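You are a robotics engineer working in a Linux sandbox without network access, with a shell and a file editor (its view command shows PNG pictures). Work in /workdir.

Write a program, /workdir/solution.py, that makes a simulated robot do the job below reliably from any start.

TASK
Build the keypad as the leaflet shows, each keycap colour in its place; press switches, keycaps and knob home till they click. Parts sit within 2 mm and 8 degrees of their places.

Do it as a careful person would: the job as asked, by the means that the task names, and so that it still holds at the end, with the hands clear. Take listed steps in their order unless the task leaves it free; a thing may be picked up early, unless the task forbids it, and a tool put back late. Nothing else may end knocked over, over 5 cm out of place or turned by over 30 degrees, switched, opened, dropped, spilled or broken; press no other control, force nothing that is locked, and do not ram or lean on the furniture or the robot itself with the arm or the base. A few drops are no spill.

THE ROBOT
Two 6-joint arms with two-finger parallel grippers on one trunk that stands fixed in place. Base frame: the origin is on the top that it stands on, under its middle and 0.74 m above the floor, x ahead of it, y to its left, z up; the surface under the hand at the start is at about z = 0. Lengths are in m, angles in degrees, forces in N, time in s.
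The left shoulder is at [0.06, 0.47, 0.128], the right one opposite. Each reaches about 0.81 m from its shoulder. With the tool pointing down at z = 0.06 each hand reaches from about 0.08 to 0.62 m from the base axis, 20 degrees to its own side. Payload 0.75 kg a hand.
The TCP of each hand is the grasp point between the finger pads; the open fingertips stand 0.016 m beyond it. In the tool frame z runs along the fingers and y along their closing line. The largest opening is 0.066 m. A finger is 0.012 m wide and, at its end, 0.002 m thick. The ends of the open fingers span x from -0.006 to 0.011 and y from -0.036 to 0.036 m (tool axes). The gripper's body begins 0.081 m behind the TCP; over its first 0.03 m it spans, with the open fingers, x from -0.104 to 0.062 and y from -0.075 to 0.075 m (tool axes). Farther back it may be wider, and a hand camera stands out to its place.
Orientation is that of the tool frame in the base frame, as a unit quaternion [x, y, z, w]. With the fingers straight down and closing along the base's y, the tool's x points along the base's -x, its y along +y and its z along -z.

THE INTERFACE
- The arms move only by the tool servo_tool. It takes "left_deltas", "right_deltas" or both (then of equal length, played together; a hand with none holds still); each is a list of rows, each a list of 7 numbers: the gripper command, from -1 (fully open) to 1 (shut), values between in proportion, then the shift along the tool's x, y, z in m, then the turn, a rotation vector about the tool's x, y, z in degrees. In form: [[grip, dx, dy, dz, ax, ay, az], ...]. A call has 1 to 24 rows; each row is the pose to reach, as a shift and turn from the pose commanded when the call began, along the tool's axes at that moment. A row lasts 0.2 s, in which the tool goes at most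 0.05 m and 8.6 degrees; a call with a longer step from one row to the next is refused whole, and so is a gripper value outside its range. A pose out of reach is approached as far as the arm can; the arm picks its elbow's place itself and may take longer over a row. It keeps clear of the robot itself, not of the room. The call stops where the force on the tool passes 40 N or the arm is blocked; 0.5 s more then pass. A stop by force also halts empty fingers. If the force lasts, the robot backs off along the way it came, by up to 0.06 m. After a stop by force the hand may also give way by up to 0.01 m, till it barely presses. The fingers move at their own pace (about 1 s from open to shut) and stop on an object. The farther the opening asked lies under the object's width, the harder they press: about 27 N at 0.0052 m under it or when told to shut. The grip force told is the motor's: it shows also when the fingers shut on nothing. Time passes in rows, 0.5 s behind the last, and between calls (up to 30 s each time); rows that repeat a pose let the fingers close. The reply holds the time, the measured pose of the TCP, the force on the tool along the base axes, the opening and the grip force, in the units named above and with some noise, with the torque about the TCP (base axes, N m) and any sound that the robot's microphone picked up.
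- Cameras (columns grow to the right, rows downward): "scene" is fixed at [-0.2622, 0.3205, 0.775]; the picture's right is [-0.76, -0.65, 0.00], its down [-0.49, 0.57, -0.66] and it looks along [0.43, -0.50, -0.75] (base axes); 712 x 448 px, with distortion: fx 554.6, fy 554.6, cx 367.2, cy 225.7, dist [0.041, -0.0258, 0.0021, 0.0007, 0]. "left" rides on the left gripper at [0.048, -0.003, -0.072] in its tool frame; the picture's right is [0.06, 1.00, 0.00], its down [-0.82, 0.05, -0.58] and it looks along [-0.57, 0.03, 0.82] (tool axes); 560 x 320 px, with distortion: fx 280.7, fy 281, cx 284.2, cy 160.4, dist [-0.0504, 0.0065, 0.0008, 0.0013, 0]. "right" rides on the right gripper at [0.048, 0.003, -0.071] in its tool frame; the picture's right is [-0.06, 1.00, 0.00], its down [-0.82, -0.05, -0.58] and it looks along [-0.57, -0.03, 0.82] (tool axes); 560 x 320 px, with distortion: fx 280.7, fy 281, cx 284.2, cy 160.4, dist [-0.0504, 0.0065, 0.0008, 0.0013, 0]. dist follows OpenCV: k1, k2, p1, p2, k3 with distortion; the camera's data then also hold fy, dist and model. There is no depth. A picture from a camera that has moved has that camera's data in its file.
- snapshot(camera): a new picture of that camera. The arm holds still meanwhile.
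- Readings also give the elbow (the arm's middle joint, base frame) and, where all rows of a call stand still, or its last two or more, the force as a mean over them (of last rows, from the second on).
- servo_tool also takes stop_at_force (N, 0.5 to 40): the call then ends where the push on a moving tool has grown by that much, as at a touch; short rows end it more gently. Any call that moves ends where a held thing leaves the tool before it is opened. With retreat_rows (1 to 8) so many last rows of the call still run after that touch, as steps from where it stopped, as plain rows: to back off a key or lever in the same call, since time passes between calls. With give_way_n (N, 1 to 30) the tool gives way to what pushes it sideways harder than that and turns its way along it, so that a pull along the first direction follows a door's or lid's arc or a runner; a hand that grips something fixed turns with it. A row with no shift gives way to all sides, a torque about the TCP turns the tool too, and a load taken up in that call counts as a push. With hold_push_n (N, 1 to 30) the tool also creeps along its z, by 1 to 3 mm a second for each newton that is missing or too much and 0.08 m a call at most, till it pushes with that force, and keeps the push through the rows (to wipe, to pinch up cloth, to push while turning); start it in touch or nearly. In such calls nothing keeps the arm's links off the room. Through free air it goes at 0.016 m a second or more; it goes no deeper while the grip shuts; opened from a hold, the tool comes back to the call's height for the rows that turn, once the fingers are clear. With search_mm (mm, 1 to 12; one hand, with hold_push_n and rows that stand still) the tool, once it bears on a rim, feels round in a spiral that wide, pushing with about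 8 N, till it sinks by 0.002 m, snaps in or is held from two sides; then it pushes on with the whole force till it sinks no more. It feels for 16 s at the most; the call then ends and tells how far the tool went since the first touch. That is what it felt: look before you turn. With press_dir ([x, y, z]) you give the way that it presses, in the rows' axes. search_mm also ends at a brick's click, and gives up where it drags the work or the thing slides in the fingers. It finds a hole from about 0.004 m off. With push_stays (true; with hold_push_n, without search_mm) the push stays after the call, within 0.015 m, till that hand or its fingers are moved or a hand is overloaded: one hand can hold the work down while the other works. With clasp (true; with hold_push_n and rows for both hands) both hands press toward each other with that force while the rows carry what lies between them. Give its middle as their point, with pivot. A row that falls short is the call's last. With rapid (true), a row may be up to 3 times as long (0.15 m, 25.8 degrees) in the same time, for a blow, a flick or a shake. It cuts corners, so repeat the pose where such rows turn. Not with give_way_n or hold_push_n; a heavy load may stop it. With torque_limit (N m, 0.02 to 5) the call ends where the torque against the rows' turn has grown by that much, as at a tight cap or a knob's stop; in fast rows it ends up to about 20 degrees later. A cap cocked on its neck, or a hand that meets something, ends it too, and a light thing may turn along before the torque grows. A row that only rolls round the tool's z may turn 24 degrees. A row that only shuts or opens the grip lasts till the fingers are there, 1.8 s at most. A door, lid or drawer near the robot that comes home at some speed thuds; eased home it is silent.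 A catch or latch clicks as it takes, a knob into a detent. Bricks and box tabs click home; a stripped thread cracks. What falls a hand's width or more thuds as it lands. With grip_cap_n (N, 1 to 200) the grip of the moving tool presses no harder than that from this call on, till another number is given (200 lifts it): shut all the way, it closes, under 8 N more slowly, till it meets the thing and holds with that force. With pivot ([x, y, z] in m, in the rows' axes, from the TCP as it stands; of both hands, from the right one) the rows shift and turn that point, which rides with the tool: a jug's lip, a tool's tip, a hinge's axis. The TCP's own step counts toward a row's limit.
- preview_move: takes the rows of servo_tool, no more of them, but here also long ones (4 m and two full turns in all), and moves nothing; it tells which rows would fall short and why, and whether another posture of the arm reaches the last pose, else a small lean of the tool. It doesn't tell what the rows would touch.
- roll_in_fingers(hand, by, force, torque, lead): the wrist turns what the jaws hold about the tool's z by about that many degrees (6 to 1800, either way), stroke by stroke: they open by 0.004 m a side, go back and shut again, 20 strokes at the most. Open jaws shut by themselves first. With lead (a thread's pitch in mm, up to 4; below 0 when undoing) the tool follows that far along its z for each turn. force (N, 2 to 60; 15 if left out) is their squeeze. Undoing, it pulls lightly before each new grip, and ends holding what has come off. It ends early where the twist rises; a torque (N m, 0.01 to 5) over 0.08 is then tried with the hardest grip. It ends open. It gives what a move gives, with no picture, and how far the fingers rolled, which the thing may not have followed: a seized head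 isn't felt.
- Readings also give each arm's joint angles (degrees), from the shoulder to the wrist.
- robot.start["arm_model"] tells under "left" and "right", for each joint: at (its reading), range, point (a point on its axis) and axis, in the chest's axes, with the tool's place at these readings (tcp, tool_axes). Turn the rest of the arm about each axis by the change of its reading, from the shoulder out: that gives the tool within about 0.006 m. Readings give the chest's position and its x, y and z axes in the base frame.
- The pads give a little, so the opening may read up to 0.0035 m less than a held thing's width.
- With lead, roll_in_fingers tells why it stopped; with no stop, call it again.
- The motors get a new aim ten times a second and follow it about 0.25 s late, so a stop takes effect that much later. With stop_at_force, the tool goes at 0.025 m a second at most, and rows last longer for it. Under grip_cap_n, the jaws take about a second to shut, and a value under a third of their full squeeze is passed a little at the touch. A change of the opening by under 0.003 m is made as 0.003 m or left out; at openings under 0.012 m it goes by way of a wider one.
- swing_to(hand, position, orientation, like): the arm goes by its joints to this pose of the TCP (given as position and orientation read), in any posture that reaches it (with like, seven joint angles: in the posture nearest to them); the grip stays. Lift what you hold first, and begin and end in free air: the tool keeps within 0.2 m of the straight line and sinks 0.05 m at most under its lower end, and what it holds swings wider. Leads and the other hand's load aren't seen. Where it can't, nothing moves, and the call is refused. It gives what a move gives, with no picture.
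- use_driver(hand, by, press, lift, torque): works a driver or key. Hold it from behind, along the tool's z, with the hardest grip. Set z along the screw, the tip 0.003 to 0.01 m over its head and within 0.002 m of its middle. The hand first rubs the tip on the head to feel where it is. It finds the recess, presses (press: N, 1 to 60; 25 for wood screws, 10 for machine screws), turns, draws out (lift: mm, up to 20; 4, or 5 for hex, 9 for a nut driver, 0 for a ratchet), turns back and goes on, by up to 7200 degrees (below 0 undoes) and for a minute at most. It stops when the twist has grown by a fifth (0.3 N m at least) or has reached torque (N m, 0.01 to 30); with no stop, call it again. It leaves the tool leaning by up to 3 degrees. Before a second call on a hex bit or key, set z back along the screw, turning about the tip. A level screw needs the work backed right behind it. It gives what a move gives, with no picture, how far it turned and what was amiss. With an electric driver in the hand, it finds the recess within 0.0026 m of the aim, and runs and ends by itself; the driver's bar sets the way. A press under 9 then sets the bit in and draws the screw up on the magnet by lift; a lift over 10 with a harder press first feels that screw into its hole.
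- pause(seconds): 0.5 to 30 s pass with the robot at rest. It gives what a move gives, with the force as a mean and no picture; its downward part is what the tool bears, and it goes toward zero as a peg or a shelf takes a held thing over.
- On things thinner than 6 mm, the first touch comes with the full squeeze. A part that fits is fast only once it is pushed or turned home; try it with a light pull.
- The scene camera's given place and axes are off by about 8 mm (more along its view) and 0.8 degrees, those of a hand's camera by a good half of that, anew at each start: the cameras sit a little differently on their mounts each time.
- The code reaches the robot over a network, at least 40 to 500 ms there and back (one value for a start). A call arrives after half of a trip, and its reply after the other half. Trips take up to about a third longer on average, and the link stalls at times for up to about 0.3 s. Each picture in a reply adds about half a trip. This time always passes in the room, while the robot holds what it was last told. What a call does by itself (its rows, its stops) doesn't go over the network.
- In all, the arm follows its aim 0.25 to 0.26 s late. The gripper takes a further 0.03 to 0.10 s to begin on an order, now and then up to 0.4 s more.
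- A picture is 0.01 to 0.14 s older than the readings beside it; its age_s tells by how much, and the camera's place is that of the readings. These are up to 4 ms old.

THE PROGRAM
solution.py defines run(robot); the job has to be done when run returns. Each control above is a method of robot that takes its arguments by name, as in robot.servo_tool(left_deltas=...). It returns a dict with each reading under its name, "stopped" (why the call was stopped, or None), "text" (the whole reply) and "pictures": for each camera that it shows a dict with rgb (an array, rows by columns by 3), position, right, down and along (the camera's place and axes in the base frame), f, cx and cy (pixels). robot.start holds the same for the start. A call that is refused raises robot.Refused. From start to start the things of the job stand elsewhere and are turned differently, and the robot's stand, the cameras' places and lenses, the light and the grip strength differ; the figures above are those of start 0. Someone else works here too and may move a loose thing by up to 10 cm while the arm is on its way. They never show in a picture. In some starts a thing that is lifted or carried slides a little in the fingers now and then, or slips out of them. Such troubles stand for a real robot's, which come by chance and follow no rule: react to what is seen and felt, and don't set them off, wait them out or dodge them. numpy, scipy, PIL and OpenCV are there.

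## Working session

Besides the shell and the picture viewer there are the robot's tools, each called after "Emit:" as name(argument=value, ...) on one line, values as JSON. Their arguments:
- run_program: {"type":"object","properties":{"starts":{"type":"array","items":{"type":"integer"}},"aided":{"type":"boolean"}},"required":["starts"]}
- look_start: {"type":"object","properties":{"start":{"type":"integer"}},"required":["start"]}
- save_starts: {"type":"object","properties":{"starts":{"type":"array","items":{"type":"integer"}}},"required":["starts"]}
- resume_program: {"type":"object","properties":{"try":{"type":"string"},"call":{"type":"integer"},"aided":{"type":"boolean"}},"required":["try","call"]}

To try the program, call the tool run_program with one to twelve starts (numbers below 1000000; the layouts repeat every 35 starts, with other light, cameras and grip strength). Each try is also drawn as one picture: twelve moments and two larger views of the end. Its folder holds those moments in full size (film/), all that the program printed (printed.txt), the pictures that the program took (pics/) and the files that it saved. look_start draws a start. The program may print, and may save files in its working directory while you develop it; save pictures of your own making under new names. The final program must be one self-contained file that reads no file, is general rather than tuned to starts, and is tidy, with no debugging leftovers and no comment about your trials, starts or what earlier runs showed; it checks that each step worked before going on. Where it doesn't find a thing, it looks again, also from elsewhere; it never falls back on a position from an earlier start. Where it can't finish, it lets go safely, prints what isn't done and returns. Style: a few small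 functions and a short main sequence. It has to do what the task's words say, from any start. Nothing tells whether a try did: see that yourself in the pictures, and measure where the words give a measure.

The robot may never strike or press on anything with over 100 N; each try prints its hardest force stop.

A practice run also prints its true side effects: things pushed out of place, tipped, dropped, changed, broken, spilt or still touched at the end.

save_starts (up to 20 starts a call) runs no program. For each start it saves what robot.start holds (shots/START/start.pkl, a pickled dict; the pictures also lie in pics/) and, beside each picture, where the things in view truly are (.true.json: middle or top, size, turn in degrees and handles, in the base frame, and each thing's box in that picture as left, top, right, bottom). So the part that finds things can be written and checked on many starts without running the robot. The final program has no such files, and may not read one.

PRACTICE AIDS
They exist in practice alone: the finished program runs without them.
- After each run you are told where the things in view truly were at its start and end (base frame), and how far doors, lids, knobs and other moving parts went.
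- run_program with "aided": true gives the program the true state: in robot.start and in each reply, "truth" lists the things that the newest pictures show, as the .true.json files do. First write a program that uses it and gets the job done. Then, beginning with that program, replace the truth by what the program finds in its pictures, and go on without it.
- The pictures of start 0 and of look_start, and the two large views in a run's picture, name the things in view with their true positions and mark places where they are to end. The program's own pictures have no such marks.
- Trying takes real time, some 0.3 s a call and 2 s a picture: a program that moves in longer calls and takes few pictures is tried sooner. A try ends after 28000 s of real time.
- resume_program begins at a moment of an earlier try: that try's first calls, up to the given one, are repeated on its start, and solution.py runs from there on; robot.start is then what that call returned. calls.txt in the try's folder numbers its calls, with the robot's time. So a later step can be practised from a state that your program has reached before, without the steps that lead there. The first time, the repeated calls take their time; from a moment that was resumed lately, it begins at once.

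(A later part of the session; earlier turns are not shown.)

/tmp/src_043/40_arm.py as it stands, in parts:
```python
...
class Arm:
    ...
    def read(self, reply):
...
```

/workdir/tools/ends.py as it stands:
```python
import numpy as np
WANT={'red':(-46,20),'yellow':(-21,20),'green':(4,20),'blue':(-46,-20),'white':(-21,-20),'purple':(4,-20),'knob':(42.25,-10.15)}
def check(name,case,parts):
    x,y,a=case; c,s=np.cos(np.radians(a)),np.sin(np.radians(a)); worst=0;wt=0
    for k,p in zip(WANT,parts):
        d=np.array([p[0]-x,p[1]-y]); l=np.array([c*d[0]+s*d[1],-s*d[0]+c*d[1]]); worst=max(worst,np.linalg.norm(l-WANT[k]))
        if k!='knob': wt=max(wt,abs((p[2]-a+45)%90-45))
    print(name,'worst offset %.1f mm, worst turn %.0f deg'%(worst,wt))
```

Emit:
run_program(starts=[175,176,177,178,179,180,181,182,183,184,185,186])

```text
start 175: the program ran to its end; ended at 1153 s after 651 calls; force stops 1, the hardest at 40 N; side effects: none; picture: runs/045_start175/film.png
truly, at the start (base frame, m): keypad case middle [0.204, 0.176, 0.016], turned -168.0 degrees; key switch middle [0.192, -0.215, 0.008], turned -46.0 degrees; red keycap middle [0.264, -0.404, 0.005], turned 129.0 degrees; key switch middle [0.106, -0.096, 0.008], turned -104.0 degrees; yellow keycap middle [0.029, -0.323, 0.005], turned -45.0 degrees; key switch middle [0.236, 0.025, 0.008], turned 14.0 degrees; green keycap middle [0.107, -0.322, 0.005], turned -168.0 degrees; key switch middle [0.263, -0.258, 0.008], turned 113.0 degrees; blue keycap middle [0.187, -0.147, 0.005], turned -125.0 degrees; key switch middle [0.193, -0.094, 0.008], turned -43.0 degrees; white keycap middle [0.336, -0.213, 0.005], turned 56.0 degrees; key switch middle [0.252, -0.072, 0.008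], turned -30.0 degrees; purple keycap middle [0.232, -0.114, 0.005], turned 154.0 degrees; volume knob middle [0.221, -0.353, 0.008], turned 14.0 degrees; keypad leaflet middle [0.504, -0.098, 0.133], turned -87.0 degrees; brass thumb nut middle [0.345, 0.27, 0.007], turned -90.0 degrees
truly, at the end (base frame, m): keypad case middle [0.204, 0.171, 0.016], turned -166.0 degrees; key switch middle [0.22, 0.196, 0.021], turned -166.0 degrees; red keycap middle [0.253, 0.163, 0.03], turned 14.0 degrees; key switch middle [0.195, 0.19, 0.021], turned -166.0 degrees; yellow keycap middle [0.229, 0.157, 0.03], turned 13.0 degrees; key switch middle [0.253, 0.163, 0.021], turned 14.0 degrees; green keycap middle [0.205, 0.151, 0.03], turned -166.0 degrees; key switch middle [0.244, 0.202, 0.021], turned 13.0 degrees; blue keycap middle [0.244, 0.202, 0.03], turned 103.0 degrees; key switch middle [0.205, 0.151, 0.021], turned -167.0 degrees; white keycap middle [0.22, 0.196, 0.03], turned 13.0 degrees; key switch middle [0.229, 0.157, 0.021], turned 103.0 degrees; purple keycap middle [0.195, 0.19, 0.03], turned 103.0 degrees; volume knob middle [0.161, 0.171, 0.029], turned -94.0 degrees; black sleeve middle [0.288, 0.335, 0.01], turned 90.0 degrees; brass thumb nut middle [0.345, 0.33, 0.007], turned -90.0 degrees

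start 176: the program ran to its end; ended at 705 s after 458 calls; force stops 0; side effects: none; picture: runs/045_start176/film.png
truly, at the start (base frame, m): keypad case middle [0.198, -0.243, 0.016], turned -177.0 degrees; key switch middle [0.181, 0.031, 0.008], turned 92.0 degrees; red keycap middle [0.18, -0.152, 0.005], turned -151.0 degrees; key switch middle [0.262, -0.094, 0.008], turned -135.0 degrees; yellow keycap middle [0.068, -0.226, 0.005], turned -83.0 degrees; key switch middle [0.11, -0.003, 0.008], turned 136.0 degrees; green keycap middle [0.255, -0.158, 0.005], turned 140.0 degrees; key switch middle [0.225, -0.025, 0.008], turned -35.0 degrees; blue keycap middle [0.255, -0.352, 0.005], turned -78.0 degrees; key switch middle [0.062, -0.074, 0.008], turned 40.0 degrees; white keycap middle [0.119, -0.143, 0.005], turned -29.0 degrees; key switch middle [0.073, -0.175, 0.008], turned 139.0 degrees; purple keycap middle [0.155, -0.344, 0.005], turned -142.0 degrees; volume knob middle [0.277, -0.034, 0.008], turned -74.0 degrees; clock leaflet middle [0.517, 0.46, 0.133], turned -90.0 degrees; gold cover plate middle [0.323, 0.46, 0.014], turned -88.0 degrees
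truly, at the end (base frame, m): keypad case middle [0.196, -0.246, 0.016], turned -175.0 degrees; red keycap middle [0.244, -0.262, 0.03], turned -85.0 degrees; yellow keycap middle [0.219, -0.264, 0.03], turned -85.0 degrees; green keycap middle [0.194, -0.266, 0.03], turned 95.0 degrees; blue keycap middle [0.24, -0.222, 0.03], turned 5.0 degrees; white keycap middle [0.216, -0.224, 0.03], turned 5.0 degrees; purple keycap middle [0.191, -0.226, 0.03], turned -176.0 degrees; volume knob middle [0.154, -0.239, 0.029], turned -56.0 degrees; gold cover plate middle [0.323, 0.46, 0.014], turned -88.0 degrees; cover rest middle [0.323, 0.46, 0.006], turned -90.0 degrees; clock leaflet middle [0.517, 0.46, 0.133], turned -90.0 degrees; clock base middle [0.203, 0.46, 0.024], turned -90.0 degrees; black sleeve middle [0.288, 0.285, 0.01], turned 90.0 degrees; brass thumb nut middle [0.345, 0.28, 0.007], turned -90.0 degrees; round buzzer middle [0.233, 0.285, 0.006], turned -90.0 degrees; black sleeve middle [0.288, 0.23, 0.01], turned 90.0 degrees

start 177: the program ran to its end; ended at 816 s after 490 calls; force stops 0; side effects: none; picture: runs/045_start177/film.png
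truly, at the start (base frame, m): keypad case middle [0.276, -0.111, 0.016], turned -88.0 degrees; key switch middle [0.323, 0.001, 0.008], turned -95.0 degrees; red keycap middle [0.387, -0.133, 0.005], turned 122.0 degrees; key switch middle [0.37, -0.205, 0.008], turned 22.0 degrees; yellow keycap middle [0.213, -0.337, 0.005], turned -46.0 degrees; key switch middle [0.087, 0.009, 0.008], turned -48.0 degrees; green keycap middle [0.253, -0.015, 0.005], turned -22.0 degrees; key switch middle [0.135, -0.169, 0.008], turned 110.0 degrees; blue keycap middle [0.153, -0.107, 0.005], turned 126.0 degrees; key switch middle [0.396, -0.246, 0.008], turned 32.0 degrees; white keycap middle [0.402, -0.321, 0.005], turned 32.0 degrees; key switch middle [0.365, -0.065, 0.008], turned -38.0 degrees; purple keycap middle [0.16, -0.228, 0.005], turned -74.0 degrees; volume knob middle [0.23, 0.031, 0.008], turned 162.0 degrees; gold cover plate middle [0.373, 0.51, 0.014], turned -88.0 degrees; cover rest middle [0.373, 0.51, 0.006], turned -90.0 degrees
truly, at the end (base frame, m): keypad case middle [0.275, -0.111, 0.016], turned -87.0 degrees; key switch middle [0.254, -0.091, 0.021], turned -88.0 degrees; red keycap middle [0.293, -0.065, 0.03], turned 92.0 degrees; yellow keycap middle [0.294, -0.089, 0.03], turned 2.0 degrees; green keycap middle [0.296, -0.114, 0.03], turned 3.0 degrees; key switch middle [0.294, -0.089, 0.021], turned 92.0 degrees; blue keycap middle [0.253, -0.066, 0.03], turned -177.0 degrees; key switch middle [0.253, -0.066, 0.021], turned 3.0 degrees; white keycap middle [0.254, -0.091, 0.03], turned -178.0 degrees; key switch middle [0.293, -0.065, 0.021], turned 2.0 degrees; purple keycap middle [0.256, -0.116, 0.03], turned -87.0 degrees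; volume knob middle [0.267, -0.154, 0.029], turned 139.0 degrees; gold cover plate middle [0.373, 0.51, 0.014], turned -88.0 degrees; cover rest middle [0.373, 0.51, 0.006], turned -90.0 degrees; brass thumb nut middle [0.395, 0.33, 0.007], turned -90.0 degrees; brass thumb nut middle [0.395, 0.27, 0.007], turned -90.0 degrees

start 178: the program ran to its end; ended at 1012 s after 615 calls; force stops 0; side effects: none; picture: runs/045_start178/film.png
truly, at the start (base frame, m): keypad case middle [0.288, -0.032, 0.016], turned -32.0 degrees; key switch middle [0.413, 0.144, 0.008], turned -107.0 degrees; red keycap middle [0.358, -0.349, 0.005], turned 13.0 degrees; key switch middle [0.079, -0.114, 0.008], turned 42.0 degrees; yellow keycap middle [0.291, -0.199, 0.005], turned 129.0 degrees; key switch middle [0.248, -0.283, 0.008], turned 41.0 degrees; green keycap middle [0.154, -0.197, 0.005], turned 1.0 degrees; key switch middle [0.397, -0.258, 0.008], turned 127.0 degrees; blue keycap middle [0.153, -0.298, 0.005], turned -11.0 degrees; key switch middle [0.256, 0.172, 0.008], turned 22.0 degrees; white keycap middle [0.296, -0.246, 0.005], turned 47.0 degrees; key switch middle [0.356, -0.209, 0.008], turned 135.0 degrees; purple keycap middle [0.161, -0.351, 0.005], turned 140.0 degrees; volume knob middle [0.069, -0.324, 0.008], turned -100.0 degrees; keypad leaflet middle [0.536, -0.204, 0.133], turned -94.0 degrees; blue timer module middle [0.283, 0.26, 0.006], turned -82.0 degrees
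truly, at the end (base frame, m): keypad case middle [0.287, -0.034, 0.016], turned -32.0 degrees; key switch middle [0.259, -0.039, 0.021], turned -32.0 degrees; red keycap middle [0.259, 0.008, 0.03], turned 59.0 degrees; yellow keycap middle [0.28, -0.005, 0.03], turned -122.0 degrees; key switch middle [0.28, -0.005, 0.021], turned 148.0 degrees; green keycap middle [0.301, -0.019, 0.03], turned 58.0 degrees; key switch middle [0.301, -0.019, 0.021], turned -32.0 degrees; blue keycap middle [0.237, -0.026, 0.03], turned -32.0 degrees; key switch middle [0.237, -0.026, 0.021], turned 58.0 degrees; white keycap middle [0.259, -0.039, 0.03], turned 149.0 degrees; key switch middle [0.259, 0.008, 0.021], turned 149.0 degrees; purple keycap middle [0.28, -0.053, 0.03], turned -123.0 degrees; volume knob middle [0.317, -0.064, 0.029], turned -46.0 degrees; black sleeve middle [0.338, 0.335, 0.01], turned 90.0 degrees; round buzzer middle [0.283, 0.335, 0.006], turned -90.0 degrees; brass thumb nut middle [0.395, 0.33, 0.007], turned -90.0 degrees

start 179: the program ran to its end; ended at 1475 s after 954 calls; force stops 2, the hardest at 40 N; side effects: none; picture: runs/045_start179/film.png
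truly, at the start (base frame, m): keypad case middle [0.245, -0.143, 0.016], turned -174.0 degrees; key switch middle [0.145, -0.132, 0.008], turned 104.0 degrees; red keycap middle [0.371, -0.085, 0.005], turned 107.0 degrees; key switch middle [0.442, -0.039, 0.008], turned -109.0 degrees; yellow keycap middle [0.386, -0.3, 0.005], turned 136.0 degrees; key switch middle [0.332, 0.159, 0.008], turned 39.0 degrees; green keycap middle [0.236, -0.267, 0.005], turned 65.0 degrees; key switch middle [0.318, 0.067, 0.008], turned 138.0 degrees; blue keycap middle [0.346, -0.157, 0.005], turned -160.0 degrees; key switch middle [0.178, -0.009, 0.008], turned 60.0 degrees; white keycap middle [0.367, -0.236, 0.005], turned -140.0 degrees; key switch middle [0.256, -0.042, 0.008], turned -96.0 degrees; purple keycap middle [0.445, -0.288, 0.005], turned 18.0 degrees; volume knob middle [0.379, -0.426, 0.008], turned 175.0 degrees; gold cover plate middle [0.423, 0.51, 0.014], turned -88.0 degrees; cover rest middle [0.423, 0.51, 0.006], turned -90.0 degrees
truly, at the end (base frame, m): keypad case middle [0.245, -0.143, 0.016], turned -174.0 degrees; key switch middle [0.239, -0.124, 0.021], turned -174.0 degrees; red keycap middle [0.293, -0.158, 0.03], turned 96.0 degrees; key switch middle [0.243, -0.163, 0.021], turned 97.0 degrees; yellow keycap middle [0.268, -0.161, 0.03], turned 96.0 degrees; key switch middle [0.264, -0.121, 0.021], turned -174.0 degrees; green keycap middle [0.243, -0.163, 0.03], turned 6.0 degrees; key switch middle [0.289, -0.118, 0.021], turned 6.0 degrees; blue keycap middle [0.289, -0.118, 0.03], turned -84.0 degrees; key switch middle [0.268, -0.161, 0.021], turned 96.0 degrees; white keycap middle [0.264, -0.121, 0.03], turned -174.0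 degrees; key switch middle [0.293, -0.158, 0.021], turned -174.0 degrees; purple keycap middle [0.239, -0.124, 0.03], turned -84.0 degrees; volume knob middle [0.202, -0.137, 0.029], turned -139.0 degrees; gold cover plate middle [0.423, 0.51, 0.014], turned -88.0 degrees; cover rest middle [0.423, 0.51, 0.006], turned -90.0 degrees

start 180: the program ran to its end; ended at 864 s after 578 calls; force stops 0; side effects: none; picture: runs/045_start180/film.png
truly, at the start (base frame, m): keypad case middle [0.25, -0.167, 0.016], turned 83.0 degrees; key switch middle [0.329, 0.013, 0.008], turned 25.0 degrees; red keycap middle [0.128, -0.349, 0.005], turned 149.0 degrees; key switch middle [0.158, -0.079, 0.008], turned -89.0 degrees; yellow keycap middle [0.333, -0.216, 0.005], turned 8.0 degrees; key switch middle [0.142, 0.059, 0.008], turned 22.0 degrees; green keycap middle [0.276, -0.326, 0.005], turned -9.0 degrees; key switch middle [0.429, -0.012, 0.008], turned -11.0 degrees; blue keycap middle [0.423, -0.27, 0.005], turned -100.0 degrees; key switch middle [0.353, -0.037, 0.008], turned -152.0 degrees; white keycap middle [0.333, -0.286, 0.005], turned -78.0 degrees; key switch middle [0.237, -0.066, 0.008], turned -178.0 degrees; purple keycap middle [0.204, -0.266, 0.005], turned -153.0 degrees; volume knob middle [0.367, -0.413, 0.008], turned 144.0 degrees; gold cover plate middle [0.373, 0.51, 0.014], turned -88.0 degrees; cover rest middle [0.373, 0.51, 0.006], turned -90.0 degrees
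truly, at the end (base frame, m): keypad case middle [0.25, -0.168, 0.016], turned 83.0 degrees; red keycap middle [0.224, -0.211, 0.03], turned 172.0 degrees; yellow keycap middle [0.227, -0.187, 0.03], turned 83.0 degrees; green keycap middle [0.23, -0.162, 0.03], turned 83.0 degrees; blue keycap middle [0.263, -0.217, 0.03], turned -97.0 degrees; white keycap middle [0.267, -0.192, 0.03], turned -7.0 degrees; purple keycap middle [0.27, -0.167, 0.03], turned -97.0 degrees; volume knob middle [0.265, -0.128, 0.029], turned -162.0 degrees; gold cover plate middle [0.373, 0.51, 0.014], turned -88.0 degrees; cover rest middle [0.373, 0.51, 0.006], turned -90.0 degrees; clock base middle [0.253, 0.51, 0.024], turned -90.0 degrees; black sleeve middle [0.338, 0.335, 0.01], turned 90.0 degrees; round buzzer middle [0.283, 0.335, 0.006], turned -90.0 degrees; brass thumb nut middle [0.395, 0.33, 0.007], turned -90.0 degrees; controller chip middle [0.223, 0.335, 0.004], turned -85.0 degrees; black sleeve middle [0.338, 0.28, 0.01], turned 90.0 degrees

start 181: the program ran to its end; ended at 2254 s after 1473 calls; force stops 13, the hardest at 54 N; side effects: none; picture: runs/045_start181/film.png
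truly, at the start (base frame, m): keypad case middle [0.374, 0.036, 0.016], turned 178.0 degrees; key switch middle [0.175, -0.205, 0.008], turned -177.0 degrees; red keycap middle [0.333, -0.422, 0.005], turned 144.0 degrees; key switch middle [0.216, -0.094, 0.008], turned -8.0 degrees; yellow keycap middle [0.33, -0.236, 0.005], turned -22.0 degrees; key switch middle [0.261, -0.127, 0.008], turned 159.0 degrees; green keycap middle [0.291, -0.337, 0.005], turned -22.0 degrees; key switch middle [0.323, -0.046, 0.008], turned -23.0 degrees; blue keycap middle [0.218, -0.487, 0.005], turned 40.0 degrees; key switch middle [0.345, -0.101, 0.008], turned -102.0 degrees; white keycap middle [0.351, -0.332, 0.005], turned 140.0 degrees; key switch middle [0.188, -0.059, 0.008], turned 42.0 degrees; purple keycap middle [0.094, -0.278, 0.005], turned -178.0 degrees; volume knob middle [0.292, -0.174, 0.008], turned -109.0 degrees; keypad leaflet middle [0.577, -0.251, 0.133], turned -94.0 degrees; red power module middle [0.273, 0.21, 0.008], turned -96.0 degrees
truly, at the end (base frame, m): keypad case middle [0.43, 0.117, 0.016], turned 151.0 degrees; key switch middle [0.458, 0.125, 0.021], turned -29.0 degrees; red keycap middle [0.461, 0.077, 0.03], turned -28.0 degrees; yellow keycap middle [0.439, 0.089, 0.03], turned 61.0 degrees; key switch middle [0.48, 0.113, 0.021], turned -29.0 degrees; green keycap middle [0.359, -0.03, 0.01], turned -111.0 degrees; blue keycap middle [0.48, 0.113, 0.03], turned -117.0 degrees; key switch middle [0.368, -0.033, 0.008], turned -111.0 degrees; white keycap middle [0.458, 0.125, 0.03], turned -119.0 degrees; purple keycap middle [0.437, 0.137, 0.03], turned -29.0 degrees; volume knob middle [0.398, 0.146, 0.029], turned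 24.0 degrees; clock base middle [0.303, 0.46, 0.024], turned -90.0 degrees; gold cover plate middle [0.423, 0.46, 0.014], turned -88.0 degrees; cover rest middle [0.423, 0.46, 0.006], turned -90.0 degrees; round buzzer middle [0.333, 0.285, 0.006], turned -90.0 degrees; black sleeve middle [0.388, 0.285, 0.01], turned 90.0 degrees

start 182: the program ran to its end; ended at 907 s after 492 calls; force stops 0; side effects: none; picture: runs/045_start182/film.png
truly, at the start (base frame, m): keypad case middle [0.23, -0.033, 0.016], turned 24.0 degrees; key switch middle [0.344, -0.126, 0.008], turned 140.0 degrees; red keycap middle [0.048, -0.328, 0.005], turned -12.0 degrees; key switch middle [0.118, -0.073, 0.008], turned -127.0 degrees; yellow keycap middle [0.275, -0.219, 0.005], turned -88.0 degrees; key switch middle [0.25, -0.143, 0.008], turned 64.0 degrees; green keycap middle [0.327, -0.288, 0.005], turned 149.0 degrees; key switch middle [0.214, -0.251, 0.008], turned 41.0 degrees; blue keycap middle [0.293, -0.345, 0.005], turned -116.0 degrees; key switch middle [0.372, 0.088, 0.008], turned 148.0 degrees; white keycap middle [0.251, -0.337, 0.005], turned 169.0 degrees; key switch middle [0.244, 0.064, 0.008], turned 137.0 degrees; purple keycap middle [0.225, -0.436, 0.005], turned -151.0 degrees; volume knob middle [0.077, -0.204, 0.008], turned 108.0 degrees; clock leaflet middle [0.517, 0.51, 0.133], turned -90.0 degrees; gold cover plate middle [0.323, 0.51, 0.014], turned -88.0 degrees
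truly, at the end (base frame, m): keypad case middle [0.23, -0.034, 0.016], turned 25.0 degrees; red keycap middle [0.18, -0.035, 0.03], turned 25.0 degrees; yellow keycap middle [0.203, -0.024, 0.03], turned -155.0 degrees; key switch middle [0.225, -0.014, 0.021], turned 25.0 degrees; green keycap middle [0.225, -0.014, 0.03], turned 115.0 degrees; key switch middle [0.203, -0.024, 0.021], turned 25.0 degrees; blue keycap middle [0.197, -0.071, 0.03], turned -65.0 degrees; key switch middle [0.219, -0.061, 0.021], turned 115.0 degrees; white keycap middle [0.219, -0.061, 0.03], turned -155.0 degrees; key switch middle [0.197, -0.071, 0.021], turned -155.0 degrees; purple keycap middle [0.242, -0.05, 0.03], turned -155.0 degrees; volume knob middle [0.272, -0.025, 0.029], turned 163.0 degrees; gold cover plate middle [0.323, 0.51, 0.014], turned -88.0 degrees; cover rest middle [0.323, 0.51, 0.006], turned -90.0 degrees; clock leaflet middle [0.517, 0.51, 0.133], turned -90.0 degrees; clock base middle [0.203, 0.51, 0.024], turned -90.0 degrees

start 183: the program ran to its end; ended at 765 s after 458 calls; force stops 0; side effects: none; picture: runs/045_start183/film.png
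truly, at the start (base frame, m): keypad case middle [0.27, -0.119, 0.016], turned 11.0 degrees; key switch middle [0.405, -0.135, 0.008], turned 125.0 degrees; red keycap middle [0.146, -0.15, 0.005], turned -146.0 degrees; key switch middle [0.41, -0.077, 0.008], turned 125.0 degrees; yellow keycap middle [0.311, -0.44, 0.005], turned 119.0 degrees; key switch middle [0.382, -0.015, 0.008], turned -92.0 degrees; green keycap middle [0.405, -0.374, 0.005], turned 47.0 degrees; key switch middle [0.368, -0.054, 0.008], turned -8.0 degrees; blue keycap middle [0.179, -0.529, 0.005], turned -14.0 degrees; key switch middle [0.35, -0.253, 0.008], turned 85.0 degrees; white keycap middle [0.309, -0.275, 0.005], turned -77.0 degrees; key switch middle [0.29, 0.033, 0.008], turned -118.0 degrees; purple keycap middle [0.111, -0.103, 0.005], turned 31.0 degrees; volume knob middle [0.21, -0.241, 0.008], turned -31.0 degrees; gold cover plate middle [0.373, 0.46, 0.014], turned -88.0 degrees; cover rest middle [0.373, 0.46, 0.006], turned -90.0 degrees
truly, at the end (base frame, m): keypad case middle [0.269, -0.12, 0.016], turned 11.0 degrees; key switch middle [0.277, -0.139, 0.021], turned 101.0 degrees; red keycap middle [0.22, -0.109, 0.03], turned -79.0 degrees; key switch middle [0.228, -0.148, 0.021], turned 101.0 degrees; yellow keycap middle [0.245, -0.104, 0.03], turned 101.0 degrees; key switch middle [0.253, -0.143, 0.021], turned -169.0 degrees; green keycap middle [0.27, -0.099, 0.03], turned 11.0 degrees; key switch middle [0.27, -0.099, 0.021], turned -79.0 degrees; blue keycap middle [0.228, -0.148, 0.03], turned 101.0 degrees; key switch middle [0.22, -0.109, 0.021], turned -169.0 degrees; white keycap middle [0.253, -0.143, 0.03], turned -79.0 degrees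; key switch middle [0.245, -0.104, 0.021], turned -169.0 degrees; purple keycap middle [0.277, -0.139, 0.03], turned 12.0 degrees; volume knob middle [0.313, -0.121, 0.029], turned -33.0 degrees; gold cover plate middle [0.373, 0.46, 0.014], turned -88.0 degrees; cover rest middle [0.373, 0.46, 0.006], turned -90.0 degrees

start 184: the program ran to its end; ended at 586 s after 434 calls; force stops 0; side effects: none; picture: runs/045_start184/film.png
truly, at the start (base frame, m): keypad case middle [0.172, -0.239, 0.016], turned 81.0 degrees; key switch middle [0.439, 0.054, 0.008], turned -95.0 degrees; red keycap middle [0.295, -0.304, 0.005], turned -165.0 degrees; key switch middle [0.067, 0.113, 0.008], turned -126.0 degrees; yellow keycap middle [0.331, -0.275, 0.005], turned 0.0 degrees; key switch middle [0.197, -0.076, 0.008], turned 41.0 degrees; green keycap middle [0.312, -0.383, 0.005], turned 29.0 degrees; key switch middle [0.279, -0.203, 0.008], turned -158.0 degrees; blue keycap middle [0.399, -0.281, 0.005], turned -135.0 degrees; key switch middle [0.243, 0.026, 0.008], turned -18.0 degrees; white keycap middle [0.215, -0.438, 0.005], turned 62.0 degrees; key switch middle [0.362, -0.082, 0.008], turned 57.0 degrees; purple keycap middle [0.325, -0.232, 0.005], turned -172.0 degrees; volume knob middle [0.288, -0.119, 0.008], turned -14.0 degrees; blue timer module middle [0.283, 0.26, 0.006], turned -82.0 degrees; red power module middle [0.223, 0.26, 0.008], turned -96.0 degrees
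truly, at the end (base frame, m): keypad case middle [0.172, -0.24, 0.016], turned 81.0 degrees; key switch middle [0.188, -0.264, 0.021], turned 81.0 degrees; red keycap middle [0.144, -0.282, 0.03], turned -99.0 degrees; yellow keycap middle [0.148, -0.258, 0.03], turned 80.0 degrees; green keycap middle [0.153, -0.233, 0.03], turned 81.0 degrees; key switch middle [0.184, -0.289, 0.021], turned -100.0 degrees; blue keycap middle [0.184, -0.289, 0.03], turned -100.0 degrees; white keycap middle [0.188, -0.264, 0.03], turned 171.0 degrees; key switch middle [0.144, -0.282, 0.021], turned 80.0 degrees; purple keycap middle [0.192, -0.24, 0.03], turned -100.0 degrees; volume knob middle [0.188, -0.2, 0.029], turned -6.0 degrees; gold cover plate middle [0.373, 0.51, 0.014], turned -88.0 degrees; black sleeve middle [0.338, 0.335, 0.01], turned 90.0 degrees; round buzzer middle [0.283, 0.335, 0.006], turned -90.0 degrees; brass thumb nut middle [0.395, 0.33, 0.007], turned -90.0 degrees; black sleeve middle [0.338, 0.28, 0.01], turned 90.0 degrees

start 185: the program ran to its end; ended at 635 s after 446 calls; force stops 0; side effects: none; picture: runs/045_start185/film.png
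truly, at the start (base frame, m): keypad case middle [0.276, -0.117, 0.016], turned 20.0 degrees; key switch middle [0.38, -0.088, 0.008], turned -156.0 degrees; red keycap middle [0.285, -0.373, 0.005], turned 144.0 degrees; key switch middle [0.317, 0.031, 0.008], turned -173.0 degrees; yellow keycap middle [0.272, -0.457, 0.005], turned -30.0 degrees; key switch middle [0.467, -0.051, 0.008], turned -112.0 degrees; green keycap middle [0.418, -0.138, 0.005], turned -105.0 degrees; key switch middle [0.251, -0.014, 0.008], turned 37.0 degrees; blue keycap middle [0.319, -0.218, 0.005], turned -91.0 degrees; key switch middle [0.144, 0.053, 0.008], turned -106.0 degrees; white keycap middle [0.145, -0.214, 0.005], turned -141.0 degrees; key switch middle [0.326, -0.026, 0.008], turned 39.0 degrees; purple keycap middle [0.469, -0.212, 0.005], turned 16.0 degrees; volume knob middle [0.387, 0.016, 0.008], turned 62.0 degrees; keypad leaflet middle [0.601, -0.173, 0.133], turned -90.0 degrees; blue timer module middle [0.333, 0.26, 0.006], turned -82.0 degrees
truly, at the end (base frame, m): keypad case middle [0.276, -0.118, 0.016], turned 20.0 degrees; key switch middle [0.249, -0.107, 0.021], turned -160.0 degrees; red keycap middle [0.226, -0.115, 0.03], turned -160.0 degrees; key switch middle [0.239, -0.153, 0.021], turned -160.0 degrees; yellow keycap middle [0.249, -0.107, 0.03], turned 21.0 degrees; key switch middle [0.263, -0.144, 0.021], turned 110.0 degrees; green keycap middle [0.273, -0.098, 0.03], turned -159.0 degrees; blue keycap middle [0.239, -0.153, 0.03], turned -160.0 degrees; white keycap middle [0.263, -0.144, 0.03], turned -160.0 degrees; key switch middle [0.273, -0.098, 0.021], turned 20.0 degrees; purple keycap middle [0.286, -0.136, 0.03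], turned -159.0 degrees; volume knob middle [0.319, -0.113, 0.029], turned -101.0 degrees; clock base middle [0.303, 0.51, 0.024], turned -90.0 degrees; round buzzer middle [0.333, 0.335, 0.006], turned -90.0 degrees; gold cover plate middle [0.423, 0.51, 0.014], turned -88.0 degrees; black sleeve middle [0.388, 0.335, 0.01], turned 90.0 degrees

start 186: the program ran to its end; ended at 874 s after 598 calls; force stops 0; side effects: none; picture: runs/045_start186/film.png
truly, at the start (base frame, m): keypad case middle [0.337, -0.03, 0.016], turned -98.0 degrees; key switch middle [0.161, -0.176, 0.008], turned -149.0 degrees; red keycap middle [0.234, -0.158, 0.005], turned 59.0 degrees; key switch middle [0.247, 0.139, 0.008], turned 72.0 degrees; yellow keycap middle [0.386, -0.203, 0.005], turned 138.0 degrees; key switch middle [0.215, 0.072, 0.008], turned 88.0 degrees; green keycap middle [0.18, -0.375, 0.005], turned -17.0 degrees; blue keycap middle [0.174, -0.083, 0.005], turned 141.0 degrees; key switch middle [0.175, 0.07, 0.008], turned -137.0 degrees; white keycap middle [0.188, -0.219, 0.005], turned 62.0 degrees; key switch middle [0.249, 0.055, 0.008], turned -10.0 degrees; purple keycap middle [0.238, -0.338, 0.005], turned 160.0 degrees; volume knob middle [0.333, -0.281, 0.008], turned 2.0 degrees; clock leaflet middle [0.567, 0.51, 0.133], turned -90.0 degrees; gold cover plate middle [0.373, 0.51, 0.014], turned -88.0 degrees; cover rest middle [0.373, 0.51, 0.006], turned -90.0 degrees
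truly, at the end (base frame, m): keypad case middle [0.335, -0.031, 0.016], turned -98.0 degrees; key switch middle [0.358, -0.013, 0.021], turned -98.0 degrees; red keycap middle [0.362, 0.012, 0.03], turned 82.0 degrees; key switch middle [0.355, -0.038, 0.021], turned -98.0 degrees; yellow keycap middle [0.358, -0.013, 0.03], turned 172.0 degrees; key switch middle [0.315, -0.032, 0.021], turned 82.0 degrees; green keycap middle [0.355, -0.038, 0.03], turned 173.0 degrees; key switch middle [0.322, 0.017, 0.021], turned -98.0 degrees; blue keycap middle [0.322, 0.017, 0.03], turned 172.0 degrees; key switch middle [0.319, -0.007, 0.021], turned -8.0 degrees; white keycap middle [0.319, -0.007, 0.03], turned 82.0 degrees; key switch middle [0.362, 0.012, 0.021], turned -8.0 degrees; purple keycap middle [0.315, -0.032, 0.03], turned 172.0 degrees; volume knob middle [0.32, -0.071, 0.029], turned 37.0 degrees; gold cover plate middle [0.373, 0.51, 0.014], turned -88.0 degrees; cover rest middle [0.373, 0.51, 0.006], turned -90.0 degrees
```

```bash
cd /workdir && cat > /tmp/chk45.py <<'E'
exec(open('/workdir/tools/ends.py').read())
check(175,(204,171,-166),[(253,163,14),(229,157,13),(205,151,-166),(244,202,103),(220,196,13),(195,190,103),(161,171,-94)])
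check(176,(196,-246,-175),[(244,-262,-85),(219,-264,-85),(194,-266,95),(240,-222,5),(216,-224,5),(191,-226,-176),(154,-239,-56)])
check(177,(275,-111,-87),[(293,-65,92),(294,-89,2),(296,-114,3),(253,-66,-177),(254,-91,-178),(256,-116,-87),(267,-154,139)])
check(178,(287,-34,-32),[(259,8,59),(280,-5,-122),(301,-19,58),(237,-26,-32),(259,-39,149),(280,-53,-123),(317,-64,-46)])
check(179,(245,-143,-174),[(293,-158,96),(268,-161,96),(243,-163,6),(289,-118,-84),(264,-121,-174),(239,-124,-84),(202,-137,-139)])
check(180,(250,-168,83),[(224,-211,172),(227,-187,83),(230,-162,83),(263,-217,-97),(267,-192,-7),(270,-167,-97),(265,-128,-162)])
check(182,(230,-34,25),[(180,-35,25),(203,-24,-155),(225,-14,115),(197,-71,-65),(219,-61,-155),(242,-50,-155),(272,-25,163)])
check(183,(269,-120,11),[(220,-109,-79),(245,-104,101),(270,-99,11),(228,-148,101),(253,-143,-79),(277,-139,12),(313,-121,-33)])
check(184,(172,-240,81),[(144,-282,-99),(148,-258,80),(153,-233,81),(184,-289,-100),(188,-264,171),(192,-240,-100),(188,-200,-6)])
check(185,(276,-118,20),[(226,-115,-160),(249,-107,21),(273,-98,-159),(239,-153,-160),(263,-144,-160),(286,-136,-159),(319,-113,-101)])
check(186,(335,-31,-98),[(362,12,82),(358,-13,172),(355,-38,173),(322,17,172),(319,-7,82),(315,-32,172),(320,-71,37)])
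E
python /tmp/chk45.py; for d in runs/045_*; do echo $d: $(cat $d/printed.txt); done; ls runs/045_start181 runs/045_start181/pics | head -30; wc runs/045_start181/calls.txt
```

```text
175 worst offset 0.7 mm, worst turn 1 deg
176 worst offset 1.1 mm, worst turn 1 deg
177 worst offset 1.1 mm, worst turn 1 deg
178 worst offset 1.1 mm, worst turn 1 deg
179 worst offset 0.5 mm, worst turn 0 deg
180 worst offset 1.5 mm, worst turn 1 deg
182 worst offset 0.9 mm, worst turn 0 deg
183 worst offset 1.1 mm, worst turn 1 deg
184 worst offset 1.1 mm, worst turn 1 deg
185 worst offset 0.8 mm, worst turn 1 deg
186 worst offset 1.0 mm, worst turn 1 deg
runs/045_start175:
runs/045_start176:
runs/045_start177:
runs/045_start178:
runs/045_start179:
runs/045_start180:
runs/045_start181:
runs/045_start182:
runs/045_start183:
runs/045_start184:
runs/045_start185:
runs/045_start186:
runs/045_start181:
calls.txt
film
film.png
pics
printed.txt
solution.py

runs/045_start181/pics:
000_left.json
000_left.png
000_right.json
000_right.png
000_scene.json
000_scene.png
007_right.json
007_right.png
009_right.json
009_right.png
012_right.json
012_right.png
018_right.json
018_right.png
022_right.json
022_right.png
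025_right.json
025_right.png
030_right.json
030_right.png
033_right.json
 1473  5892 35215 runs/045_start181/calls.txt
```

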